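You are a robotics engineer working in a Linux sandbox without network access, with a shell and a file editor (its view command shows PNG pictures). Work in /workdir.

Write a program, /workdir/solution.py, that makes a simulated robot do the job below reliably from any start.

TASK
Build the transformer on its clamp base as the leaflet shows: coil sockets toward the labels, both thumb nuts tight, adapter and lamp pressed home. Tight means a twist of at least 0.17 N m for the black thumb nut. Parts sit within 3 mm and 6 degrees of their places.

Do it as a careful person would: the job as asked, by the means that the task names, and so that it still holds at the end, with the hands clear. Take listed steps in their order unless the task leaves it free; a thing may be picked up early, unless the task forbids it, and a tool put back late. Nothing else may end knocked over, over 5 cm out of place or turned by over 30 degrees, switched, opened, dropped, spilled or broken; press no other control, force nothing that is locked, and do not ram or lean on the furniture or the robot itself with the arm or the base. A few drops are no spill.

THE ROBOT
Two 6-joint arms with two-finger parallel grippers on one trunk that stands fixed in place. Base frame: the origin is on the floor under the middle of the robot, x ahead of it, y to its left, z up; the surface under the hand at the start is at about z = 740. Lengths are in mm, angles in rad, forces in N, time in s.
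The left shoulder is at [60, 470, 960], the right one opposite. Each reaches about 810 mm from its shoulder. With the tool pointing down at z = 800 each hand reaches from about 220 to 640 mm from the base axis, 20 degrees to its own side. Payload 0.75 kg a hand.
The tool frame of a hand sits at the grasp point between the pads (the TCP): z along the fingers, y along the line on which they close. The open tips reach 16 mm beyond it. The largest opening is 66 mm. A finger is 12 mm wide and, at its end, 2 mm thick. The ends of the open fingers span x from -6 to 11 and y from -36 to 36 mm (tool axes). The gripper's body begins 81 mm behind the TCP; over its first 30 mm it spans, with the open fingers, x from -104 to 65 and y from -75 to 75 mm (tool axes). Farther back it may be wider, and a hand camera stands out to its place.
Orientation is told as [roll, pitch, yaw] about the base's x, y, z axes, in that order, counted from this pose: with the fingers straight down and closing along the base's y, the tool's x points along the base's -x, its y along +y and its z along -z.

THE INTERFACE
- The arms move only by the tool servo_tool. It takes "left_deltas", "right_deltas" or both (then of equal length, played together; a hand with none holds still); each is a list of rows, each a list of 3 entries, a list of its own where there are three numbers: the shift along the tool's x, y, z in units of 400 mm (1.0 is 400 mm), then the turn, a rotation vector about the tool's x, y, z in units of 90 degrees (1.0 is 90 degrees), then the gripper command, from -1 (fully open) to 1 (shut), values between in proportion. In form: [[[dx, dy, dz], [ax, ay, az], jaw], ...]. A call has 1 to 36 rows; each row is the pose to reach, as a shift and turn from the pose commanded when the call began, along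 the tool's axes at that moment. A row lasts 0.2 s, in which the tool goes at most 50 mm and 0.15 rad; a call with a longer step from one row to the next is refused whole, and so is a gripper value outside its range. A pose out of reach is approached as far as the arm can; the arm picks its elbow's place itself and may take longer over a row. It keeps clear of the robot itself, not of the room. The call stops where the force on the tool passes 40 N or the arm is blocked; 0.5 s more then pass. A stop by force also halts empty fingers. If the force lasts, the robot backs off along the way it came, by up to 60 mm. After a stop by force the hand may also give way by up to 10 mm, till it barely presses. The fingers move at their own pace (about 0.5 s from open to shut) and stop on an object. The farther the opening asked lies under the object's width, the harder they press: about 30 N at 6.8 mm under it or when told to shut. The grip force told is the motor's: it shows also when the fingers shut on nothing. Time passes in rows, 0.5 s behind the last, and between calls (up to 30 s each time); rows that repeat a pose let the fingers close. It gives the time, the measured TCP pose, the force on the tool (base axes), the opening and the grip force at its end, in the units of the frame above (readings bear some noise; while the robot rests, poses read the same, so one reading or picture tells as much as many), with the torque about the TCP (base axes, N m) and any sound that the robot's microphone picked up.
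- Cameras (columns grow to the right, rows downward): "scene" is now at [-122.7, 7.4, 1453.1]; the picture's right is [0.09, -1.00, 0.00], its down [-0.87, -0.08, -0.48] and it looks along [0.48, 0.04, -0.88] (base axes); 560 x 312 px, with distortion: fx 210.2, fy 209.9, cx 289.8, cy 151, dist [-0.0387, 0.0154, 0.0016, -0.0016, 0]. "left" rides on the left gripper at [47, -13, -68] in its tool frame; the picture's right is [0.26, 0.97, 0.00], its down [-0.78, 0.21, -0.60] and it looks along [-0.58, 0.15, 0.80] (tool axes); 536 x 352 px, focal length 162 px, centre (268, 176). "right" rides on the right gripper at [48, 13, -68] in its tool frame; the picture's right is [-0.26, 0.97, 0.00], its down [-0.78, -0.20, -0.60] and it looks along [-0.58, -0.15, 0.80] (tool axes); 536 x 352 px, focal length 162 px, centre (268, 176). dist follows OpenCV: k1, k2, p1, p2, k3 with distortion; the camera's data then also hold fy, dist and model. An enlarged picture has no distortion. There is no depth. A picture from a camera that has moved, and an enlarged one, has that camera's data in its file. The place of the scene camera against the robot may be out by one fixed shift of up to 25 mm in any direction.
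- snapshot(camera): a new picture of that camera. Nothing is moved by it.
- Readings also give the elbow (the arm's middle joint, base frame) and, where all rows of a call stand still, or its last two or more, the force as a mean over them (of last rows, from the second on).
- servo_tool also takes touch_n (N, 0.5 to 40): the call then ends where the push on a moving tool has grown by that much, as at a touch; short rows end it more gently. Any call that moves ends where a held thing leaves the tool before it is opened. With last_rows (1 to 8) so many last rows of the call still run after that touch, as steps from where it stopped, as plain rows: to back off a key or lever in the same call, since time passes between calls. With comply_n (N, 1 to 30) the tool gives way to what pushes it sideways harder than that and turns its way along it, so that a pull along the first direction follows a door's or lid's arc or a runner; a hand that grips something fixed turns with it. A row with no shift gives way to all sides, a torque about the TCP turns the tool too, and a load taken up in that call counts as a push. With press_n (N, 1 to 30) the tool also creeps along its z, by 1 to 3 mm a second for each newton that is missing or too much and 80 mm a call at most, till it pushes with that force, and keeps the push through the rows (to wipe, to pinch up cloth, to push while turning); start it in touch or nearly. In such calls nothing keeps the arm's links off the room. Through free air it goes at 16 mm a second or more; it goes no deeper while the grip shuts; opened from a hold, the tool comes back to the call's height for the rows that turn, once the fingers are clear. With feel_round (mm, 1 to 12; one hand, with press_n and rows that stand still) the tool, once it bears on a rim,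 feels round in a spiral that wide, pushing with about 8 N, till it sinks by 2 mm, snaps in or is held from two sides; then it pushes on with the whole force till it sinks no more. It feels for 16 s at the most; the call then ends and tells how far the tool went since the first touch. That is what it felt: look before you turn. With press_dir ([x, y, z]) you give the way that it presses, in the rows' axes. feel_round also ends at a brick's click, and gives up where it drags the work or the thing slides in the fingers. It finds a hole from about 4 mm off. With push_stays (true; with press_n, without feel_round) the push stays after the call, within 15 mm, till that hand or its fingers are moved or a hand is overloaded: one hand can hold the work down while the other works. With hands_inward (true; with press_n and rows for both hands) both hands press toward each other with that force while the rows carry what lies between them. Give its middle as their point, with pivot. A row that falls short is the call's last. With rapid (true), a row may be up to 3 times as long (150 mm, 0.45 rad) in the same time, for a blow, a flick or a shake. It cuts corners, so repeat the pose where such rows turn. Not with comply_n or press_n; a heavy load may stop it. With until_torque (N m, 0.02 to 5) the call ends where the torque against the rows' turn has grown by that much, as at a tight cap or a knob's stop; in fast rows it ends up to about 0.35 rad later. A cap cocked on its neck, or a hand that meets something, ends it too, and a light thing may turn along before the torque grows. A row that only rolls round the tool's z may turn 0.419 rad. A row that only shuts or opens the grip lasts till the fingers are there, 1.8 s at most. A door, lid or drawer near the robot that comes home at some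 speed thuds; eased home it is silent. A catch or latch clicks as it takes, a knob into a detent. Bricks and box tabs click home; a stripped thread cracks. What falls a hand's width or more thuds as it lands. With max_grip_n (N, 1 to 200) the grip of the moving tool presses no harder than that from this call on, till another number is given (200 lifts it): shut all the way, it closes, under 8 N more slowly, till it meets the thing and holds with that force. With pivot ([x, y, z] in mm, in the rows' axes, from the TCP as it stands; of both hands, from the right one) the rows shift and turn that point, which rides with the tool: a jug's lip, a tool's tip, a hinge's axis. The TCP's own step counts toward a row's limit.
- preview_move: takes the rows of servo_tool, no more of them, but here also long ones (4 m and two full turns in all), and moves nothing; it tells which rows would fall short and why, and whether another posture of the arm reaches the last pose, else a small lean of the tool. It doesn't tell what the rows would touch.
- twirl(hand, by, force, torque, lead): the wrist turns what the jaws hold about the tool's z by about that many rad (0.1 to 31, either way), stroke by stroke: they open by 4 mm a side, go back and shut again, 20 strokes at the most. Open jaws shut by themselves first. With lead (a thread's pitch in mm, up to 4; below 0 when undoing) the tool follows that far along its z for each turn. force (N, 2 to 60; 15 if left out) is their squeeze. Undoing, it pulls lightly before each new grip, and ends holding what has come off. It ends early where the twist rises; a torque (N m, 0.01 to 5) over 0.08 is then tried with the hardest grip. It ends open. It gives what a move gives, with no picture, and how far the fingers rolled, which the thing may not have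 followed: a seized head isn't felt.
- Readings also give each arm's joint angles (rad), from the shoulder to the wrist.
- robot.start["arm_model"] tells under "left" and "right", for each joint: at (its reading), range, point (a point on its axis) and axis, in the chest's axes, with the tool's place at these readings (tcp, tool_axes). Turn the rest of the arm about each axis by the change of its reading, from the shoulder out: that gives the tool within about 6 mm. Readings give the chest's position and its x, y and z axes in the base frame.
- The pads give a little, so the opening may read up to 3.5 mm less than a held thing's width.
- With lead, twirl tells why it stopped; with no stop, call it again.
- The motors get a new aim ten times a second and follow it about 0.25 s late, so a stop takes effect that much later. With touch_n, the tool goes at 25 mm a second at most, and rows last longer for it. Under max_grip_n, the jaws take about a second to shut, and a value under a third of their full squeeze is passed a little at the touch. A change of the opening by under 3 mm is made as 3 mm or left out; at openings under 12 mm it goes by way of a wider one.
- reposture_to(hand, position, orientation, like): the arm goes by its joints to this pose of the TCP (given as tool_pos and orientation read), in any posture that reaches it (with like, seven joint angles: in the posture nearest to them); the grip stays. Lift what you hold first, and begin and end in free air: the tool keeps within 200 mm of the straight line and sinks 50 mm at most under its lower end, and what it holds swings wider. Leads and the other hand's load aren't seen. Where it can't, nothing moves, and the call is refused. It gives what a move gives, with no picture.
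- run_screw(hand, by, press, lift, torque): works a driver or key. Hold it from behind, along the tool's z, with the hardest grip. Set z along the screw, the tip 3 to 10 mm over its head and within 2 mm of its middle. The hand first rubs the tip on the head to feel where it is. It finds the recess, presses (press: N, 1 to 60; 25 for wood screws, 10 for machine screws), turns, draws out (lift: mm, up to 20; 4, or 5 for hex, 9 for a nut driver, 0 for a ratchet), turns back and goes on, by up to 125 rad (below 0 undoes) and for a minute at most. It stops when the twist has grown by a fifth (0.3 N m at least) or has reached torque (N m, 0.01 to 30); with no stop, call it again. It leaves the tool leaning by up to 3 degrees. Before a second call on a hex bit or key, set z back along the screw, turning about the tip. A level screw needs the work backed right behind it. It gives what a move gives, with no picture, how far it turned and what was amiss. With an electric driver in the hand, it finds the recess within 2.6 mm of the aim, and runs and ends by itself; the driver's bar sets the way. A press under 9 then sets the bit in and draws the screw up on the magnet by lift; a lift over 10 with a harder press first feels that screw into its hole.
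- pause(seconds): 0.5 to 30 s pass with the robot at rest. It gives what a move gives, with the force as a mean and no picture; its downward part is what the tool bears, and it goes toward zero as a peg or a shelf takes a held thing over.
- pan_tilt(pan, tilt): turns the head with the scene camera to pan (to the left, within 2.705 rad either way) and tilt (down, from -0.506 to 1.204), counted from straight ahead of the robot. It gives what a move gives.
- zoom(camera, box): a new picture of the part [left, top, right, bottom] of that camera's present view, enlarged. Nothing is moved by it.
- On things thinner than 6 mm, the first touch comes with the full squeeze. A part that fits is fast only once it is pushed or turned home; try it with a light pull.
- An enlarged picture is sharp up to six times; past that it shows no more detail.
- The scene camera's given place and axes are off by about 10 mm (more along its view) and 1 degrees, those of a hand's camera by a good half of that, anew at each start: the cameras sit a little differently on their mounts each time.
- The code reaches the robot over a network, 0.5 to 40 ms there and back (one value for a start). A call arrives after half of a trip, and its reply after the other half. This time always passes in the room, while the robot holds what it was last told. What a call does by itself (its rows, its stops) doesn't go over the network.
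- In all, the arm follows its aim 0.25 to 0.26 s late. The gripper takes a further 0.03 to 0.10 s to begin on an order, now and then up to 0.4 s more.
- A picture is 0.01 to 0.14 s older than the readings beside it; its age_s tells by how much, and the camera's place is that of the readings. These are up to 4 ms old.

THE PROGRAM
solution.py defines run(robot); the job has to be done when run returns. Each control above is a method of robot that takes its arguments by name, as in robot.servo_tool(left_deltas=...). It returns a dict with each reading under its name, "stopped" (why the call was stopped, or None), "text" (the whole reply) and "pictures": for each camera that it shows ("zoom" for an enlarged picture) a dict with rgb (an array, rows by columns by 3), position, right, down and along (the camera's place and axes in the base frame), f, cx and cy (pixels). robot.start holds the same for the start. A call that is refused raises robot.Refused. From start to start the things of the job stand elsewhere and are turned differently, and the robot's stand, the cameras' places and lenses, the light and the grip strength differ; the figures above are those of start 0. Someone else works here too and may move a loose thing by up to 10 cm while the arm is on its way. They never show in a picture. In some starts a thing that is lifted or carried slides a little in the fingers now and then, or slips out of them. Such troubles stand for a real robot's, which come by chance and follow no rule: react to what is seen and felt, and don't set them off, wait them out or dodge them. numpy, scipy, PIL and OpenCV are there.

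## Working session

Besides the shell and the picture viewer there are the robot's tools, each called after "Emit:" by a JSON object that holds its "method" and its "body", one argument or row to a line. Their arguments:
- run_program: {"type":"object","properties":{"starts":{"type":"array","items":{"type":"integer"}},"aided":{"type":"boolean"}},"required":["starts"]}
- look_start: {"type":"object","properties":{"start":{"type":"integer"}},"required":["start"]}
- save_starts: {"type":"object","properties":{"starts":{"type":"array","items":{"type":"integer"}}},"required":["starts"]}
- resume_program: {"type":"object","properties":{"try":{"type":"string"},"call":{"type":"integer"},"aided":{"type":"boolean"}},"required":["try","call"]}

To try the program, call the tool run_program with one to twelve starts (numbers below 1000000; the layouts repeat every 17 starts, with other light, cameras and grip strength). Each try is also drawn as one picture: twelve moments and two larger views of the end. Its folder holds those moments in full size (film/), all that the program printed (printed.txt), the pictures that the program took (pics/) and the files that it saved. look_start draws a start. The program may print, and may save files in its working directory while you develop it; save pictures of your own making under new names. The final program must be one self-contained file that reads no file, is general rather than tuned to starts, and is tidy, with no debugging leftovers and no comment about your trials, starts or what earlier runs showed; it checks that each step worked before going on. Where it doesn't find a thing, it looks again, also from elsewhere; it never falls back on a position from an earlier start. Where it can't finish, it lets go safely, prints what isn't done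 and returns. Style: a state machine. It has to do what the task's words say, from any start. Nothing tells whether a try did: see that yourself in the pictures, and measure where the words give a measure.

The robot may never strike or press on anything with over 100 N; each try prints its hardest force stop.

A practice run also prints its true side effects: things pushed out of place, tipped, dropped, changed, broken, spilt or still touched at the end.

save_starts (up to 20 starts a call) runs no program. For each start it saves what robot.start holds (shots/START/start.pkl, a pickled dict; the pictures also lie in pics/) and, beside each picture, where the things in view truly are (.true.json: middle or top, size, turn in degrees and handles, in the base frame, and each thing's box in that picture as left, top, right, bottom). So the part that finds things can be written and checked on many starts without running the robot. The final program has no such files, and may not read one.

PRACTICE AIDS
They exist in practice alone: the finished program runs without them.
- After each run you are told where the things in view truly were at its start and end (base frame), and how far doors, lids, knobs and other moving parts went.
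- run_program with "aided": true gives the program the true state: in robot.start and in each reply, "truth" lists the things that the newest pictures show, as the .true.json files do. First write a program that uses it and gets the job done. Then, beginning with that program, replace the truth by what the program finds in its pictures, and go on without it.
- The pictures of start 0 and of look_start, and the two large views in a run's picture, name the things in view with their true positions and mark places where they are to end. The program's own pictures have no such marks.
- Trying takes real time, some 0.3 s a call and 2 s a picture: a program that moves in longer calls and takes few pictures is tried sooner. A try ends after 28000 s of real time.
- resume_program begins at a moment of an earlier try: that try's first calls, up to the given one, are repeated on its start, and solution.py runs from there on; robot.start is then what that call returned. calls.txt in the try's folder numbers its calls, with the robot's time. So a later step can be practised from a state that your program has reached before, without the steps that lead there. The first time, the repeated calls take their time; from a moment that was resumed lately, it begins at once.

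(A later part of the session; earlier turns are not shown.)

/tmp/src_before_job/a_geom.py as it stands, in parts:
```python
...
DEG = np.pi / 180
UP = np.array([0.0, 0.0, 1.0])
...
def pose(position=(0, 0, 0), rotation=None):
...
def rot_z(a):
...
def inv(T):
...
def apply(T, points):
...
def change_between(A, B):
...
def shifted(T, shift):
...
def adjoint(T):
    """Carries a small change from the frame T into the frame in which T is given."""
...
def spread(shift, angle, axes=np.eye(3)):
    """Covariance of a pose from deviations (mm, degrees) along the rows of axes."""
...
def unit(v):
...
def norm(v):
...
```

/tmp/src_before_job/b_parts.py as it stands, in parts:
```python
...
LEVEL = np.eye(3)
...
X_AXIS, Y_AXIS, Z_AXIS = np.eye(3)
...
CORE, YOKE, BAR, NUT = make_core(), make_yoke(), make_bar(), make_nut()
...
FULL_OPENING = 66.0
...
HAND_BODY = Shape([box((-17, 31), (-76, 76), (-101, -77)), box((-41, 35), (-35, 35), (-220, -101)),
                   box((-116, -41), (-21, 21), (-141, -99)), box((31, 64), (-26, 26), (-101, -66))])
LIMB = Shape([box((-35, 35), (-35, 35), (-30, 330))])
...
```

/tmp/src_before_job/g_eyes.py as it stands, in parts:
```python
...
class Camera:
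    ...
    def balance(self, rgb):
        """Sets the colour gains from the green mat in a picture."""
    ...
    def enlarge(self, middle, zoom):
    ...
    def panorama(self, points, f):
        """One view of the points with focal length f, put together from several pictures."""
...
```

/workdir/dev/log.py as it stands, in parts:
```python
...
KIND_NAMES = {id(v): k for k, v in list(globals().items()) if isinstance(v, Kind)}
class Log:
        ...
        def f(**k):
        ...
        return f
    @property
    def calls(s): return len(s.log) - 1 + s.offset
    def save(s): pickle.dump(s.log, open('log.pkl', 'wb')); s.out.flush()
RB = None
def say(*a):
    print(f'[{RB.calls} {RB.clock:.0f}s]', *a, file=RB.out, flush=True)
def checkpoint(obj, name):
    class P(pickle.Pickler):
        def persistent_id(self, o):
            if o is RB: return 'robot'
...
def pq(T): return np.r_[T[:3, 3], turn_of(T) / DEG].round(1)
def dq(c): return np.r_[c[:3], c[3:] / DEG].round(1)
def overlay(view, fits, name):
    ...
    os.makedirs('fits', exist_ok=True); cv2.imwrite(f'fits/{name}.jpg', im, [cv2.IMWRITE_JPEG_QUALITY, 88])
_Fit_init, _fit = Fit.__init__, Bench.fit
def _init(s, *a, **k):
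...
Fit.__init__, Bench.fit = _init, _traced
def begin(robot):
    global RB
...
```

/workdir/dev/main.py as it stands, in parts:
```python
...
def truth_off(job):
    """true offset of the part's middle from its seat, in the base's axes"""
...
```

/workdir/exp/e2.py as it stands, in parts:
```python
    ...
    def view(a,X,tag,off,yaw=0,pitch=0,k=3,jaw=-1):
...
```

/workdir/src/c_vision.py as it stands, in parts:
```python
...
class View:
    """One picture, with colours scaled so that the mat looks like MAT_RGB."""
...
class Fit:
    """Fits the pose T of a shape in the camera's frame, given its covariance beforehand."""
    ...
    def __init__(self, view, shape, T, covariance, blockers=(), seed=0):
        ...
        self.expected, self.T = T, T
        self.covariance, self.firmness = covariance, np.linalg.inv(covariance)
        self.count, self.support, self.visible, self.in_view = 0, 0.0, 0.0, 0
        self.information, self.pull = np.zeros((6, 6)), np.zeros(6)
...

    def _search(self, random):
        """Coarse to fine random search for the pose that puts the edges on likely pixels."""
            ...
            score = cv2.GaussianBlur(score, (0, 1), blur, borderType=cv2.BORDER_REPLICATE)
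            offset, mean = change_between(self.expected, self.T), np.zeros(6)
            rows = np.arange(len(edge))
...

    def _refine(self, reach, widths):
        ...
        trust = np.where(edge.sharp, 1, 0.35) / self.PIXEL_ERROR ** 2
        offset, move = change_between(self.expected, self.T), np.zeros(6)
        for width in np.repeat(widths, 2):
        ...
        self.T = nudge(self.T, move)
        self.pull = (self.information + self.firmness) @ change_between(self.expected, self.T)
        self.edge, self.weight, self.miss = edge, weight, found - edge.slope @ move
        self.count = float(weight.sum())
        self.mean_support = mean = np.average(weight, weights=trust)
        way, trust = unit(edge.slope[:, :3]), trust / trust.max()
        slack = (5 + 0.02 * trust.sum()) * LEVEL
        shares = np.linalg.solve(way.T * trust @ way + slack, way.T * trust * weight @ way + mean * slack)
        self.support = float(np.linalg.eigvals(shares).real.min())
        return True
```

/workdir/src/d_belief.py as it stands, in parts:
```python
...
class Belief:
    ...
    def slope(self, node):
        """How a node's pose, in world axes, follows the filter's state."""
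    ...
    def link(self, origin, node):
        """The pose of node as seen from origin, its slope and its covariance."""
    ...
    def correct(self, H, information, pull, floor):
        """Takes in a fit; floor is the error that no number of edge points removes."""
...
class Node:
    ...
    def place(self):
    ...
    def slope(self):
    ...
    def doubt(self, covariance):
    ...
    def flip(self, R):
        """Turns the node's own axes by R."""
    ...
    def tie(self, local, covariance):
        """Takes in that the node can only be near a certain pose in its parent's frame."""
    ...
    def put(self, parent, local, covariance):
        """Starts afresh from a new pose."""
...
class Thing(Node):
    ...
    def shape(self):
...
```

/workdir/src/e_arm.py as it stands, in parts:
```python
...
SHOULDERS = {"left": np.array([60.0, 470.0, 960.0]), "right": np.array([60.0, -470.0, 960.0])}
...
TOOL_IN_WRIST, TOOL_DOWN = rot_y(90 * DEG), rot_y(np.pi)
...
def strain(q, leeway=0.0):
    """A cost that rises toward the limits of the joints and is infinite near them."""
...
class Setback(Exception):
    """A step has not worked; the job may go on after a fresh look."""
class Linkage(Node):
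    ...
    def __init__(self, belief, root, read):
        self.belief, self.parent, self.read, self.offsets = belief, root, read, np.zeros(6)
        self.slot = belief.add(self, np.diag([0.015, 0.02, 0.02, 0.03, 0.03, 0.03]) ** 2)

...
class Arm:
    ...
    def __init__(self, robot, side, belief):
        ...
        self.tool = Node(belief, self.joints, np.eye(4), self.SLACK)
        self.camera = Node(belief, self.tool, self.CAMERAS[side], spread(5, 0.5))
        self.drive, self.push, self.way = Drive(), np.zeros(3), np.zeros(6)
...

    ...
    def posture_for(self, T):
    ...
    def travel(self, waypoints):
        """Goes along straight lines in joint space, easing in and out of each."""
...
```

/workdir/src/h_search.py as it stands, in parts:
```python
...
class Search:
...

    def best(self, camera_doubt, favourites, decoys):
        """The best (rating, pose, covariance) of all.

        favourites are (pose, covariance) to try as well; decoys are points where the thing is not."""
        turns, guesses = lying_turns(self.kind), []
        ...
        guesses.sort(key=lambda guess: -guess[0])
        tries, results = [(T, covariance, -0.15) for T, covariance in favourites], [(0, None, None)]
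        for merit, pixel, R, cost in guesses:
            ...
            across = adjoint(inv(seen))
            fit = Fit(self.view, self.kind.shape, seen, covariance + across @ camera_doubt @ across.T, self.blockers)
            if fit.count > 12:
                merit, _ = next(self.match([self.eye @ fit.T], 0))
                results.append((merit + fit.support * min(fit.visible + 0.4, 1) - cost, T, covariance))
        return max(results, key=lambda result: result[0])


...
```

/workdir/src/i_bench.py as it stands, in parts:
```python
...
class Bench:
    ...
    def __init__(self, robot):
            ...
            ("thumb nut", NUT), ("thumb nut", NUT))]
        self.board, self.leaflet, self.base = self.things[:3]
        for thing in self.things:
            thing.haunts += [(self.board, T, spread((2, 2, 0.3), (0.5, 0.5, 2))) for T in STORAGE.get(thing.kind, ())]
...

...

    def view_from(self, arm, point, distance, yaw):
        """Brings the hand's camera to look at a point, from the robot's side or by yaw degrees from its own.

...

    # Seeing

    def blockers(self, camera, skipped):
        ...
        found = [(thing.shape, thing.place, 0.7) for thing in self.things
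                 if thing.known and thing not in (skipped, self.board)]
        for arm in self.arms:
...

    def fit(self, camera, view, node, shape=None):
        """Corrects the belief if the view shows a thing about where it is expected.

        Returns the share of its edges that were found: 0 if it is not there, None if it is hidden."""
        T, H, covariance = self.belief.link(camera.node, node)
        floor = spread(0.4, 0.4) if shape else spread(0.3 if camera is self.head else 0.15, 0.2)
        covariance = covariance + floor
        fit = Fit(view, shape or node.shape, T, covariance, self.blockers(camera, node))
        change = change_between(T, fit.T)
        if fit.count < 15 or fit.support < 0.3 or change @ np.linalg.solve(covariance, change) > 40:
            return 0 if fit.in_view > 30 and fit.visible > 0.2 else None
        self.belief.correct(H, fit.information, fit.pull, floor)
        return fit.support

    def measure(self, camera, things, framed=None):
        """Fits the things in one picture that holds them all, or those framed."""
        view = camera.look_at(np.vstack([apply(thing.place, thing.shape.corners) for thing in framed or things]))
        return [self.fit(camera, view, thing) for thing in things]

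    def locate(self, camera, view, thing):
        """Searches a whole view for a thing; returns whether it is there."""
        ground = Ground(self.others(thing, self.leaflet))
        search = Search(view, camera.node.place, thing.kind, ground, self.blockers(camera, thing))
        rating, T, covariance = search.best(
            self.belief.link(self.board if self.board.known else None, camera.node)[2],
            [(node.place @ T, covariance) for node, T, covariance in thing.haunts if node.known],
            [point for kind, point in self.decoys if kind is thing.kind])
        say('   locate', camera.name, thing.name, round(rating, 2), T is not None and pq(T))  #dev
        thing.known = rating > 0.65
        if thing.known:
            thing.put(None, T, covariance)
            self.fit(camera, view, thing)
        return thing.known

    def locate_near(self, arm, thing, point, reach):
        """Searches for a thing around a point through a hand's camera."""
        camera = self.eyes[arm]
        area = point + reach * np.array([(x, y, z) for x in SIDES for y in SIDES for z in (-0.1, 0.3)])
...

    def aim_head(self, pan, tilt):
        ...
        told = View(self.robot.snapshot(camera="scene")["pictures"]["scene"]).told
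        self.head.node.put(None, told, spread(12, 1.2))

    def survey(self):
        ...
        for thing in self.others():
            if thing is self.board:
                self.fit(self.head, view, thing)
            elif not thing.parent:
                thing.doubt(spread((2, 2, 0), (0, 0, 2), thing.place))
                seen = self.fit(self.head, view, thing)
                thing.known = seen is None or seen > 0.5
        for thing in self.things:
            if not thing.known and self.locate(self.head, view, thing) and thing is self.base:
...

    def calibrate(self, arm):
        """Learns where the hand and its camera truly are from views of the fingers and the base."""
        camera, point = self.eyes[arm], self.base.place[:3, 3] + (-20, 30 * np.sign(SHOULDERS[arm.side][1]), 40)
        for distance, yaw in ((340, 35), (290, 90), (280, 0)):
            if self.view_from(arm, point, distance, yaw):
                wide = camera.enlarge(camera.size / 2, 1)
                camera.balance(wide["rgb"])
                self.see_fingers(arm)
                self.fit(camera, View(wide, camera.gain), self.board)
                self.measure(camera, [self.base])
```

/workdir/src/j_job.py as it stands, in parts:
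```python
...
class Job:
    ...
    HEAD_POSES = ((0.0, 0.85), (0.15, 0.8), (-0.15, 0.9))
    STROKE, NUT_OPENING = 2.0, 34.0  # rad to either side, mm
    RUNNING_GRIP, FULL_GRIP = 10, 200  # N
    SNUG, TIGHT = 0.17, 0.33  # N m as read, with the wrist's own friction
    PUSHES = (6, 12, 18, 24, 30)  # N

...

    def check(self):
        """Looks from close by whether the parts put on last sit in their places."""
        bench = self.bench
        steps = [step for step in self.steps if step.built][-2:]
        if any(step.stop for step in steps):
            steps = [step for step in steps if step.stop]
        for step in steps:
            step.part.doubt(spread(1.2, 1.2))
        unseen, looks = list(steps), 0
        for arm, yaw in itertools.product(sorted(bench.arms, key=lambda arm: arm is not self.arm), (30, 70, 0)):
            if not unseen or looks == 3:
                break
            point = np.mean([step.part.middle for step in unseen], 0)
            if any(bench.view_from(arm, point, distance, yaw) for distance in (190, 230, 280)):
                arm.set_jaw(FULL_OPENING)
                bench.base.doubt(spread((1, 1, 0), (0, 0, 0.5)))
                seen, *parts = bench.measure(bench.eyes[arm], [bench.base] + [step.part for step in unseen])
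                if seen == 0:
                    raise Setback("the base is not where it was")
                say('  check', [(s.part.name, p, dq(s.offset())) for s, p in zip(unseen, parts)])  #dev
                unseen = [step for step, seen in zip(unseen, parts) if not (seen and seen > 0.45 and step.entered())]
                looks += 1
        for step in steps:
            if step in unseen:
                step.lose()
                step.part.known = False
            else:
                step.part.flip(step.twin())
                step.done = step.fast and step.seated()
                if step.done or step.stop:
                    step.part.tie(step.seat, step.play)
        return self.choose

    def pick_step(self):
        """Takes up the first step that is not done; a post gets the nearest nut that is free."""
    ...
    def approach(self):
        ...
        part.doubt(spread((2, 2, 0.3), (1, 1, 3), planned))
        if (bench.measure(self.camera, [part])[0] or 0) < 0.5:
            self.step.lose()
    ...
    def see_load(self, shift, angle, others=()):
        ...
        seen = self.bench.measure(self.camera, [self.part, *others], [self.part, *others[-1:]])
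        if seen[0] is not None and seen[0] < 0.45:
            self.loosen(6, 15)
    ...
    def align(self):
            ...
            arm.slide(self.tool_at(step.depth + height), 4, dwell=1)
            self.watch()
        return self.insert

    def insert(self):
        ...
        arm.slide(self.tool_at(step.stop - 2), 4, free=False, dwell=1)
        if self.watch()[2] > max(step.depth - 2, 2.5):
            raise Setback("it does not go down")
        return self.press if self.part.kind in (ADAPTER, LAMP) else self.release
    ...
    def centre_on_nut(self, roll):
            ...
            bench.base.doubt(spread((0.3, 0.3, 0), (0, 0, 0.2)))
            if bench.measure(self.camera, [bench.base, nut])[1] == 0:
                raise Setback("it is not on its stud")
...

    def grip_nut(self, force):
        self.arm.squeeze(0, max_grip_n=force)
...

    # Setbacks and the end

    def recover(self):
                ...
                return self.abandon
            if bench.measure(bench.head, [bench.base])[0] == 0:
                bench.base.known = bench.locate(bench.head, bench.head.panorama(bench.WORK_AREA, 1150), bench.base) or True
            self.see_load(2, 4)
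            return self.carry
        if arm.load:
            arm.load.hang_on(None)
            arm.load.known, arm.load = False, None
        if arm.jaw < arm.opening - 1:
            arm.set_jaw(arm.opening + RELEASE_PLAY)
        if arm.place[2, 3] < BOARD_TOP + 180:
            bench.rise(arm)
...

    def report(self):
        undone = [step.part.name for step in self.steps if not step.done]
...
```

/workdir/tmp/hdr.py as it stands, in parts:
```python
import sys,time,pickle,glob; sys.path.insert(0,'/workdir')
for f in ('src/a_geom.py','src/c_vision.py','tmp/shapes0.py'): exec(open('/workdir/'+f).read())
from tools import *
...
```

```bash
cd /workdir && python - <<'EOF'
def sub(path, old, new, count=1):
    s = open(path).read(); assert old in s, (path, old[:60]); open(path, 'w').write(s.replace(old, new, count))
def between(path, a, b, new):
    s = open(path).read(); i = s.index(a); j = s.index(b, i); open(path, 'w').write(s[:i] + new + s[j:])
p='src/c_vision.py'
sub(p, '''        self.mean_support = mean = np.average(weight, weights=trust)
        way, trust = unit(edge.slope[:, :3]), trust / trust.max()
        slack = (5 + 0.02 * trust.sum()) * LEVEL
        shares = np.linalg.solve(way.T * trust @ way + slack, way.T * trust * weight @ way + mean * slack)
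        self.support = float(np.linalg.eigvals(shares).real.min())
        return True
''', '''        self.support = self._weakest_share(unit(edge.slope[:, :3]), trust / trust.max(), weight)
        return True

    @staticmethod
    def _weakest_share(way, trust, found):
        """The share of edges found, among those that tell about a shift in the worst direction."""
        slack = (5 + 0.02 * trust.sum()) * LEVEL
        achieved = way.T * trust * found @ way + np.average(found, weights=trust) * slack
        return float(np.linalg.eigvals(np.linalg.solve(way.T * trust @ way + slack, achieved)).real.min())
''')
sub(p, '''        self.edge, self.weight, self.miss = edge, weight, found - edge.slope @ move
''', '''        self.edge, self.weight = edge, weight  #dev
''')
sub(p, '''    def _search(self, random):''', '''    @property
    def change(self):
        return change_between(self.expected, self.T)

    @property
    def in_plain_view(self):
        return self.in_view > 30 and self.visible > 0.2

    def _search(self, random):''')
sub(p, "offset, mean = change_between(self.expected, self.T), np.zeros(6)", "offset, mean = self.change, np.zeros(6)")
sub(p, "offset, move = change_between(self.expected, self.T), np.zeros(6)", "offset, move = self.change, np.zeros(6)")
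sub(p, "@ change_between(self.expected, self.T)\n        self.edge", "@ self.change\n        self.edge")
sub(p, "        self.covariance, self.firmness = covariance, np.linalg.inv(covariance)\n", "        self.covariance, self.firmness = covariance, np.linalg.inv(covariance)\n")

p='src/e_arm.py'
sub(p, "[0.015, 0.02, 0.02, 0.03, 0.03, 0.03]", "[0.02, 0.02, 0.02, 0.03, 0.03, 0.04]")
sub(p, "self.CAMERAS[side], spread(5, 0.5))", "self.CAMERAS[side], spread((4, 4, 9), 0.6))")

p='src/d_belief.py'
sub(p, '''    @property
    def middle(self):''', '''    @property
    def root(self):
        """The lowest of the things that it is built on."""
        return self.parent.root if isinstance(self.parent, Thing) else self

    @property
    def middle(self):''')

p='src/h_search.py'
sub(p, '''    def best(self, camera_doubt, favourites, decoys):
        """The best (rating, pose, covariance) of all.

        favourites are (pose, covariance) to try as well; decoys are points where the thing is not."""''', '''    def best(self, camera_doubt, favourites, decoys, riders):
        """The best (rating, pose, covariance, fit) of all.

        favourites: (pose, covariance) to try as well.  decoys: points where the thing is not.
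        riders: (shape, pose on the thing) of what is built on it."""''')
sub(p, "[(0, None, None)]", "[(0, None, None, None)]")
sub(p, '''            fit = Fit(self.view, self.kind.shape, seen, covariance + across @ camera_doubt @ across.T, self.blockers)
''', '''            blockers = self.blockers + [(shape, seen @ place, 3) for shape, place in riders]
            fit = Fit(self.view, self.kind.shape, seen, covariance + across @ camera_doubt @ across.T, blockers)
''')
sub(p, "- cost, T, covariance))", "- cost, T, covariance, fit))")

p='src/i_bench.py'
between(p, "    def view_from(self", "    # Seeing", '''    def view_from(self, arm, point, distance, yaw, ahead=0.3):
        """Brings the hand's camera to look at a point, from the robot's side or by yaw degrees from its own.

        ahead: how far beyond the fingertips the point is to be seen. Returns whether the arm can do that."""
        R = rot_z(-yaw * DEG * np.sign(SHOULDERS[arm.side][1])) @ TOOL_DOWN
        T = pose(point - R @ apply(arm.camera.local, distance * unit(UP - ahead * Y_AXIS)), R)
        space = Space(self.others())
        points, room = body(arm, arm.posture_for(T[None]), FULL_OPENING)
        if np.isinf(strain(arm.posture_for(T))) or space.cramped(points, np.maximum(room + 6, 18)).any():
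            return False
        self.make_room_for(arm)
        arm.travel(plan_path(space, arm, arm.posture_for(T)))
        if arm.jaw < FULL_OPENING:
            arm.set_jaw(FULL_OPENING)
        return True

''')
sub(p, '''                 if thing.known and thing not in (skipped, self.board)]''', '''                 if thing.known and thing.root.known and thing not in (skipped, self.board)]''')
between(p, "    def fit(self", "    def measure(self", '''    def fit(self, camera, view, node, shape=None):
        """Corrects the belief if the view shows a thing about where it is expected.

        Returns the share of its edges that were found: 0 if it is not there, None if it is hidden."""
        T, _, covariance = self.belief.link(camera.node, node)
        covariance, blockers = covariance + self.fit_error(T), self.blockers(camera, node)
        fit = Fit(view, shape or node.shape, T, covariance, blockers)
        if fit.support < 0.5 and fit.in_plain_view and not shape:
            wider = Fit(view, node.shape, T, 3 * covariance + spread(4, 2), blockers, seed=1)
            if wider.support > max(fit.support + 0.15, 0.55) and wider.in_plain_view:
                fit = wider
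        surprise = fit.change @ np.linalg.solve(covariance, fit.change)
        say_fit(self, camera, view, node, fit, surprise)  #dev
        if fit.count < 15 or fit.support < (0.3 if surprise < 30 else 0.5):
            return 0 if fit.in_plain_view else None
        if surprise > 30:
            self.blame(camera, node, fit.change)
        self.take_in(camera, node, fit)
        return fit.support

    @staticmethod
    def fit_error(T):
        """The error that remains in the fit of a thing at T in a camera's frame, most of it in depth."""
        sight = inv(T)[:3, 3]
        return spread(0.15 + 0.0003 * norm(sight), 0.25) + np.pad(0.005 ** 2 * np.outer(sight, sight), (0, 3))

    def take_in(self, camera, node, fit):
        self.belief.correct(self.belief.link(camera.node, node)[1], fit.information, fit.pull, self.fit_error(fit.T))

    def blame(self, camera, node, change):
        """Makes room in the belief for an unforeseen change: the thing has moved, or a hand is not where it seems."""
        hands = [arm.tool for arm in self.arms if (camera is self.eyes[arm]) != (node is arm.load)]
        for culprit in [node] + (hands if not isinstance(node.parent, Thing) else []):
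            local = adjoint(inv(culprit.place) @ node.place) @ change
            culprit.doubt(np.outer(local, local))

''')
between(p, "        ground = Ground(self.others(thing, self.leaflet))", "    def locate_near", '''        thing.known = False
        ground = Ground([other for other in self.others(self.leaflet) if other.root.known])
        search = Search(view, camera.node.place, thing.kind, ground, self.blockers(camera, thing))
        rating, T, covariance, fit = search.best(
            self.belief.link(self.board if self.board.known else None, camera.node)[2],
            [(node.place @ T, covariance) for node, T, covariance in thing.haunts if node.known],
            [point for kind, point in self.decoys if kind is thing.kind],
            [(other.shape, inv(thing.place) @ other.place) for other in self.others() if other.root is thing])
        say('   locate', camera.name, thing.name, round(rating, 2), T is not None and pq(T), fit and round(fit.support, 2))  #dev
        if rating > 0.62:
            thing.known = True
            thing.put(None, T, covariance + spread((60, 60, 0), (0, 0, 20), T))
            self.take_in(camera, thing, fit)
            self.fit(camera, view, thing)
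        return thing.known

''')
sub(p, "spread(12, 1.2))", "spread(15, 1.2))")
sub(p, '''            if thing is self.board:
                self.fit(self.head, view, thing)
            elif not thing.parent:
                thing.doubt(spread((2, 2, 0), (0, 0, 2), thing.place))
                seen = self.fit(self.head, view, thing)
                thing.known = seen is None or seen > 0.5
''', '''            if not thing.parent:
                thing.doubt(spread((2, 2, 0), (0, 0, min(2, 100 / thing.shape.radius)), thing.place))
                seen = self.fit(self.head, view, thing)
                thing.known = seen is None or seen > 0.45
''')
between(p, "    def calibrate(self", "self.measure(camera, [self.base])", '''    def calibrate(self, arm):
        """Learns where the hand and its camera truly are from views of the fingers, the base and the board."""
        camera, point = self.eyes[arm], self.base.place[:3, 3] + (-20, 30 * np.sign(SHOULDERS[arm.side][1]), 40)
        for distance, yaw in ((340, 35), (290, 90), (280, 0)):
            if self.view_from(arm, point, distance, yaw, ahead=0):
                wide = camera.enlarge(camera.size / 2, 1)
                camera.balance(wide["rgb"])
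                self.see_fingers(arm)
                if self.fit(camera, View(wide, camera.gain), self.base):
                    self.fit(camera, View(wide, camera.gain), self.board)
                    ''')

p='src/j_job.py'
between(p, "    def check(self)", "    def pick_step", '''    def check(self):
        """Looks from close by whether the part put on last sits in its place, and the loose yoke in its own."""
        bench = self.bench
        clamped = any(step.built and step.stop for step in self.steps)
        steps = [step for step in self.steps if step.built and (not step.done or step.part.kind is YOKE and not clamped)]
        for step in steps:
            step.part.doubt(spread(1.2, 1.2))
        unsure, amiss, looks = steps, [], 0
        for arm, yaw in itertools.product(sorted(bench.arms, key=lambda arm: arm is not self.arm), (25, 65, -10)):
            point = np.mean([step.part.middle for step in unsure], 0) if unsure and looks < 3 else None
            if point is not None and any(bench.view_from(arm, point, distance, yaw) for distance in (170, 220, 280)):
                bench.base.doubt(spread((1, 1, 0), (0, 0, 0.5)))
                parts = [step.part for step in unsure]
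                seen = dict(zip([None] + unsure, bench.measure(bench.eyes[arm], [bench.base] + parts)))
                if seen[None] == 0:
                    raise Setback("the base is not where it was")
                say('  check', *[f'{s.part.name} {seen[s] and round(seen[s], 2)} {dq(s.offset())}' for s in unsure], truth_off(self))  #dev
                amiss += [step for step in unsure if seen[step] == 0 or not step.entered()]
                unsure = [step for step in unsure if not ((seen[step] or 0) > 0.4 and step.entered())]
                looks += 1
        for step in steps:
            if step in unsure and (amiss.count(step) > 1 or not step.done):
                step.lose()
                step.part.known = False
            elif step not in unsure:
                step.part.flip(step.twin())
                step.done = step.fast and step.seated()
                if step.done or step.stop:
                    step.part.tie(step.seat, step.play)
        return self.choose

''')
sub(p, "if (bench.measure(self.camera, [part])[0] or 0) < 0.5:", "if (bench.measure(self.camera, [part])[0] or 0) < 0.42:")
sub(p, "if seen[0] is not None and seen[0] < 0.45:", "if seen[0] is not None and seen[0] < 0.4:")
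sub(p, '''        if self.watch()[2] > max(step.depth - 2, 2.5):
            raise Setback("it does not go down")''', '''        self.watch()
        if not step.entered() or step.offset()[2] > step.stop + max(step.depth / 4, 2):
            raise Setback("it does not go down")''')
sub(p, '''    STROKE, NUT_OPENING = 2.0, 34.0  # rad to either side, mm
    RUNNING_GRIP, FULL_GRIP = 10, 200  # N
    SNUG, TIGHT = 0.17, 0.33  # N m as read, with the wrist's own friction
''', '''    NUT_OPENING = 42.0  # mm
    LIGHT_GRIP, FULL_GRIP = 10, 200  # N
    SNUG, TIGHT = 0.18, 0.36  # N m as read, with up to 0.1 of the wrist's own friction
''')
sub(p, "if bench.measure(self.camera, [bench.base, nut])[1] == 0:", "if bench.measure(self.camera, [bench.base, bench.bar, nut], [bench.base, nut])[2] == 0:")
sub('src/i_bench.py', "        self.board, self.leaflet, self.base = self.things[:3]\n", "        self.board, self.leaflet, self.base, _, _, self.bar = self.things[:6]\n")
between(p, "    def grip_nut(self", "    # Setbacks and the end", '''    def check_nut_grip(self):
        if not 20.5 < self.arm.opening < 27:
            raise Setback("it is not between the fingers")

    def run_down(self):
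        """Spins the nut down its stud in long strokes, until it is close over the bar."""
        bench, step, nut = self.bench, self.step, self.part
        nut.flip(step.twin())
        nut.tie(step.seat, step.play)
        self.arm = arm = min(bench.arms, key=lambda arm: norm(arm.root.place[:2, 3] - nut.middle[:2]))
        bench.make_room_for(arm)
        bench.go(arm, shifted(turning_pose(arm, nut) @ pose(rotation=rot_z(-2)), 25 * UP))
        arm.set_jaw(self.NUT_OPENING)
        bench.see_fingers(arm)
        for _ in range(7):
            self.centre_on_nut(-2)
            if step.offset()[2] < 1.8:
                break
            arm.squeeze(0, max_grip_n=self.LIGHT_GRIP)
            for angle in (-2, 0, 2):
                arm.roll(angle)
                self.check_nut_grip()
            say('  stroke twist', round(arm.twist, 2), arm.opening, 'h', step.offset()[2].round(1), truth_off(self))  #dev
            arm.squeeze(self.NUT_OPENING)
            arm.roll(-2)
        return self.tighten

    def tighten(self):
        """Turns the nut on in small steps with the full grip, until it has twice resisted firmly."""
        arm = self.arm
        for _ in range(12):
            arm.roll(-1.3)
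            self.centre_on_nut(-1.3)
            arm.squeeze(0, max_grip_n=self.FULL_GRIP)
            twists, angle = [0], -1.3
            while angle < 1.3 and not self.step.fast:
                self.check_nut_grip()
                angle += 0.07 if max(twists[-2:]) > self.SNUG else 0.2
                arm.roll(angle)
                twists.append(arm.twist)
                self.step.fast = sum(twist > self.TIGHT for twist in twists) >= 2
            say('  tighten', np.round(twists[1:], 2), arm.opening, arm.reply.get('heard'), 'h', self.step.offset()[2].round(1), truth_off(self))  #dev
            arm.squeeze(self.NUT_OPENING)
            if self.step.fast:
                self.bench.rise(arm)
                return self.check
        raise Setback("it does not get tight")

''')
sub(p, '''            if bench.measure(bench.head, [bench.base])[0] == 0:
                bench.base.known = bench.locate(bench.head, bench.head.panorama(bench.WORK_AREA, 1150), bench.base) or True
            self.see_load(2, 4)
''', '''            if bench.measure(bench.head, [bench.base])[0] == 0:
                bench.locate(bench.head, bench.head.panorama(bench.WORK_AREA, 1150), bench.base)
                bench.base.known = True
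            self.see_load(2, 4)
''')
sub(p, '''        if arm.jaw < arm.opening - 1:
            arm.set_jaw(arm.opening + RELEASE_PLAY)
''', '''        if arm.jaw < arm.opening - 1:
            arm.squeeze(min(arm.opening + GRASP_PLAY, FULL_OPENING))
''')
sub(p, "    def report(self):", "    def report(self):")

s = open('dev/log.py').read()
i = s.index('_Fit_init, _fit'); j = s.index('def begin(robot)')
s = s[:i] + '''def say_fit(s, camera, view, node, f, m):
    if not hasattr(view, 'fits'): view.fits = []; view.name = f'{RB.calls:04d}_{camera.name}'
    bl = [(next((KIND_NAMES[id(k)] for k in globals().values() if isinstance(k, Kind) and k.shape is sh), None) or ('HAND_BODY' if sh is HAND_BODY else 'LIMB' if sh is LIMB else 2 * float(sh.corners[0, 1] * -1 - .33)), T, m) for sh, T, m in f.blockers]
    if hasattr(node, 'kind') and view.size[0] < 700:
        os.makedirs('fits', exist_ok=True); pickle.dump(dict(call=RB.calls - RB.offset, cam=camera.name, gain=camera.gain, kind=KIND_NAMES[id(node.kind)], T=f.expected, cov=f.covariance, blockers=bl, found=f.T, support=f.support, held=isinstance(node.parent, Node) and not isinstance(node.parent, Thing)), open(f'fits/{view.name}_{len(view.fits)}.pkl', 'wb'))
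    view.fits.append(f); overlay(view, view.fits, view.name)
    c = f.change; R = node.place[:3, :3]
    ok = f.count >= 15 and f.support >= (0.3 if m < 30 else 0.5)
    say(f'   fit {camera.name[0]} {getattr(node, "name", "fingers")}', ('ok' if m < 30 else 'JUMP') if ok else 'NO' if f.in_plain_view else 'hid', f'n{f.count:.0f} s{f.support:.2f} v{f.visible:.2f} m{m:.0f}', dq(np.r_[R @ c[:3], R @ c[3:]]))
''' + s[j:]
open('dev/log.py', 'w').write(s)
EOF
grep -n "def roll" -A9 src/e_arm.py; ./build.sh dev/log.py dev/main.py
```

```text
288:    def roll(self, angle, pace=0.41, **options):
289-        """Turns the last joint alone to an angle."""
290-        way = np.r_[self.way[:5], np.sign(angle - self.posture[5])]
291-        goal = np.r_[self.goal[:5], angle - self.joints.offsets[5]]
292-        aim = np.r_[self.aim[:5], self.aim_for(goal, way)[5]]
293-        read = self.send(np.linspace(self.aim, aim, int(abs(aim[5] - self.aim[5]) / pace) + 2)[1:], **options)
294-        self.goal, self.way = goal, way
295-        self.note(np.clip(np.r_[self.joints.read[:5], goal[5]], read - self.ROUNDING, read + self.ROUNDING))
296-
297-    def squeeze(self, opening, **options):
2378 solution.py
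```

```bash
cd /workdir && wc -l src/*.py dev/*.py && cat build.sh && cat dev/main.py && ls runs | tail -8
```

```text
   200 src/a_geom.py
   182 src/b_parts.py
   214 src/c_vision.py
   115 src/d_belief.py
   308 src/e_arm.py
   314 src/f_plan.py
    62 src/g_eyes.py
   152 src/h_search.py
   196 src/i_bench.py
   537 src/j_job.py
    65 dev/log.py
    33 dev/main.py
  2378 total
#!/bin/bash
# usage: build.sh [extra files]
cd /workdir && cat src/*.py "$@" > solution.py && python -m py_compile solution.py && wc -l solution.py
RESUME = None
MAX_CALLS = 2200
TRUE_NAMES = {'core': 'horseshoe core', 'yoke': 'iron yoke', 'bar': 'clamp bar', 'blue coil': 'blue coil', 'red coil': 'red coil', 'thumb nut': 'black thumb nut', 'adapter': 'coax adapter', 'lamp': 'white lamp module'}
def truth_off(job):
    """true offset of the part's middle from its seat, in the base's axes"""
    try:
        b = RB.truth['clamp base'][0]; B = pose(np.r_[b['centre'][:2], 749], rot_z(b['yaw'] * DEG))
        seat = job.step.seat; h = job.step.holder
        for s in job.steps[::-1]:
            if s.part is h: seat = s.seat @ seat; h = s.holder
        want = apply(seat, job.part.shape.middle)
        t = min(RB.truth[TRUE_NAMES[job.part.name]], key=lambda t: norm(apply(inv(B), t['centre']) - want))
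        return f"T{(apply(inv(B), t['centre']) - want).round(0)} y{t['yaw'] - b['yaw']:.0f} t{t['tilt']}"
    except Exception as e:
        return ''
def run(robot):
    rb = begin(robot)
    try:
        if RESUME:
            job = restore(glob.glob('/workdir/runs/' + RESUME + '*')[0]); state = getattr(job, job.state)
        else:
            job = Job(rb); state = job.start
        while state and rb.calls < MAX_CALLS:
            job.state = state.__name__; say('==', job.state, f'({time.time() - rb.t0:.0f})')
            if job.state in ('choose', 'align', 'search', 'run_down', 'tighten', 'press'): checkpoint(job, job.state)
            try:
                state = state()
            except (Setback, robot.Refused) as e:
                say('SETBACK', job.part.name, e); state = job.after_setback(state, e)
    except Exception:
        say('CRASH', traceback.format_exc()); raise
    finally:
        rb.save()
025_start0
026_start0
027_start0
028_start0
029_start0
029_start2
029_start7
029_start9
```

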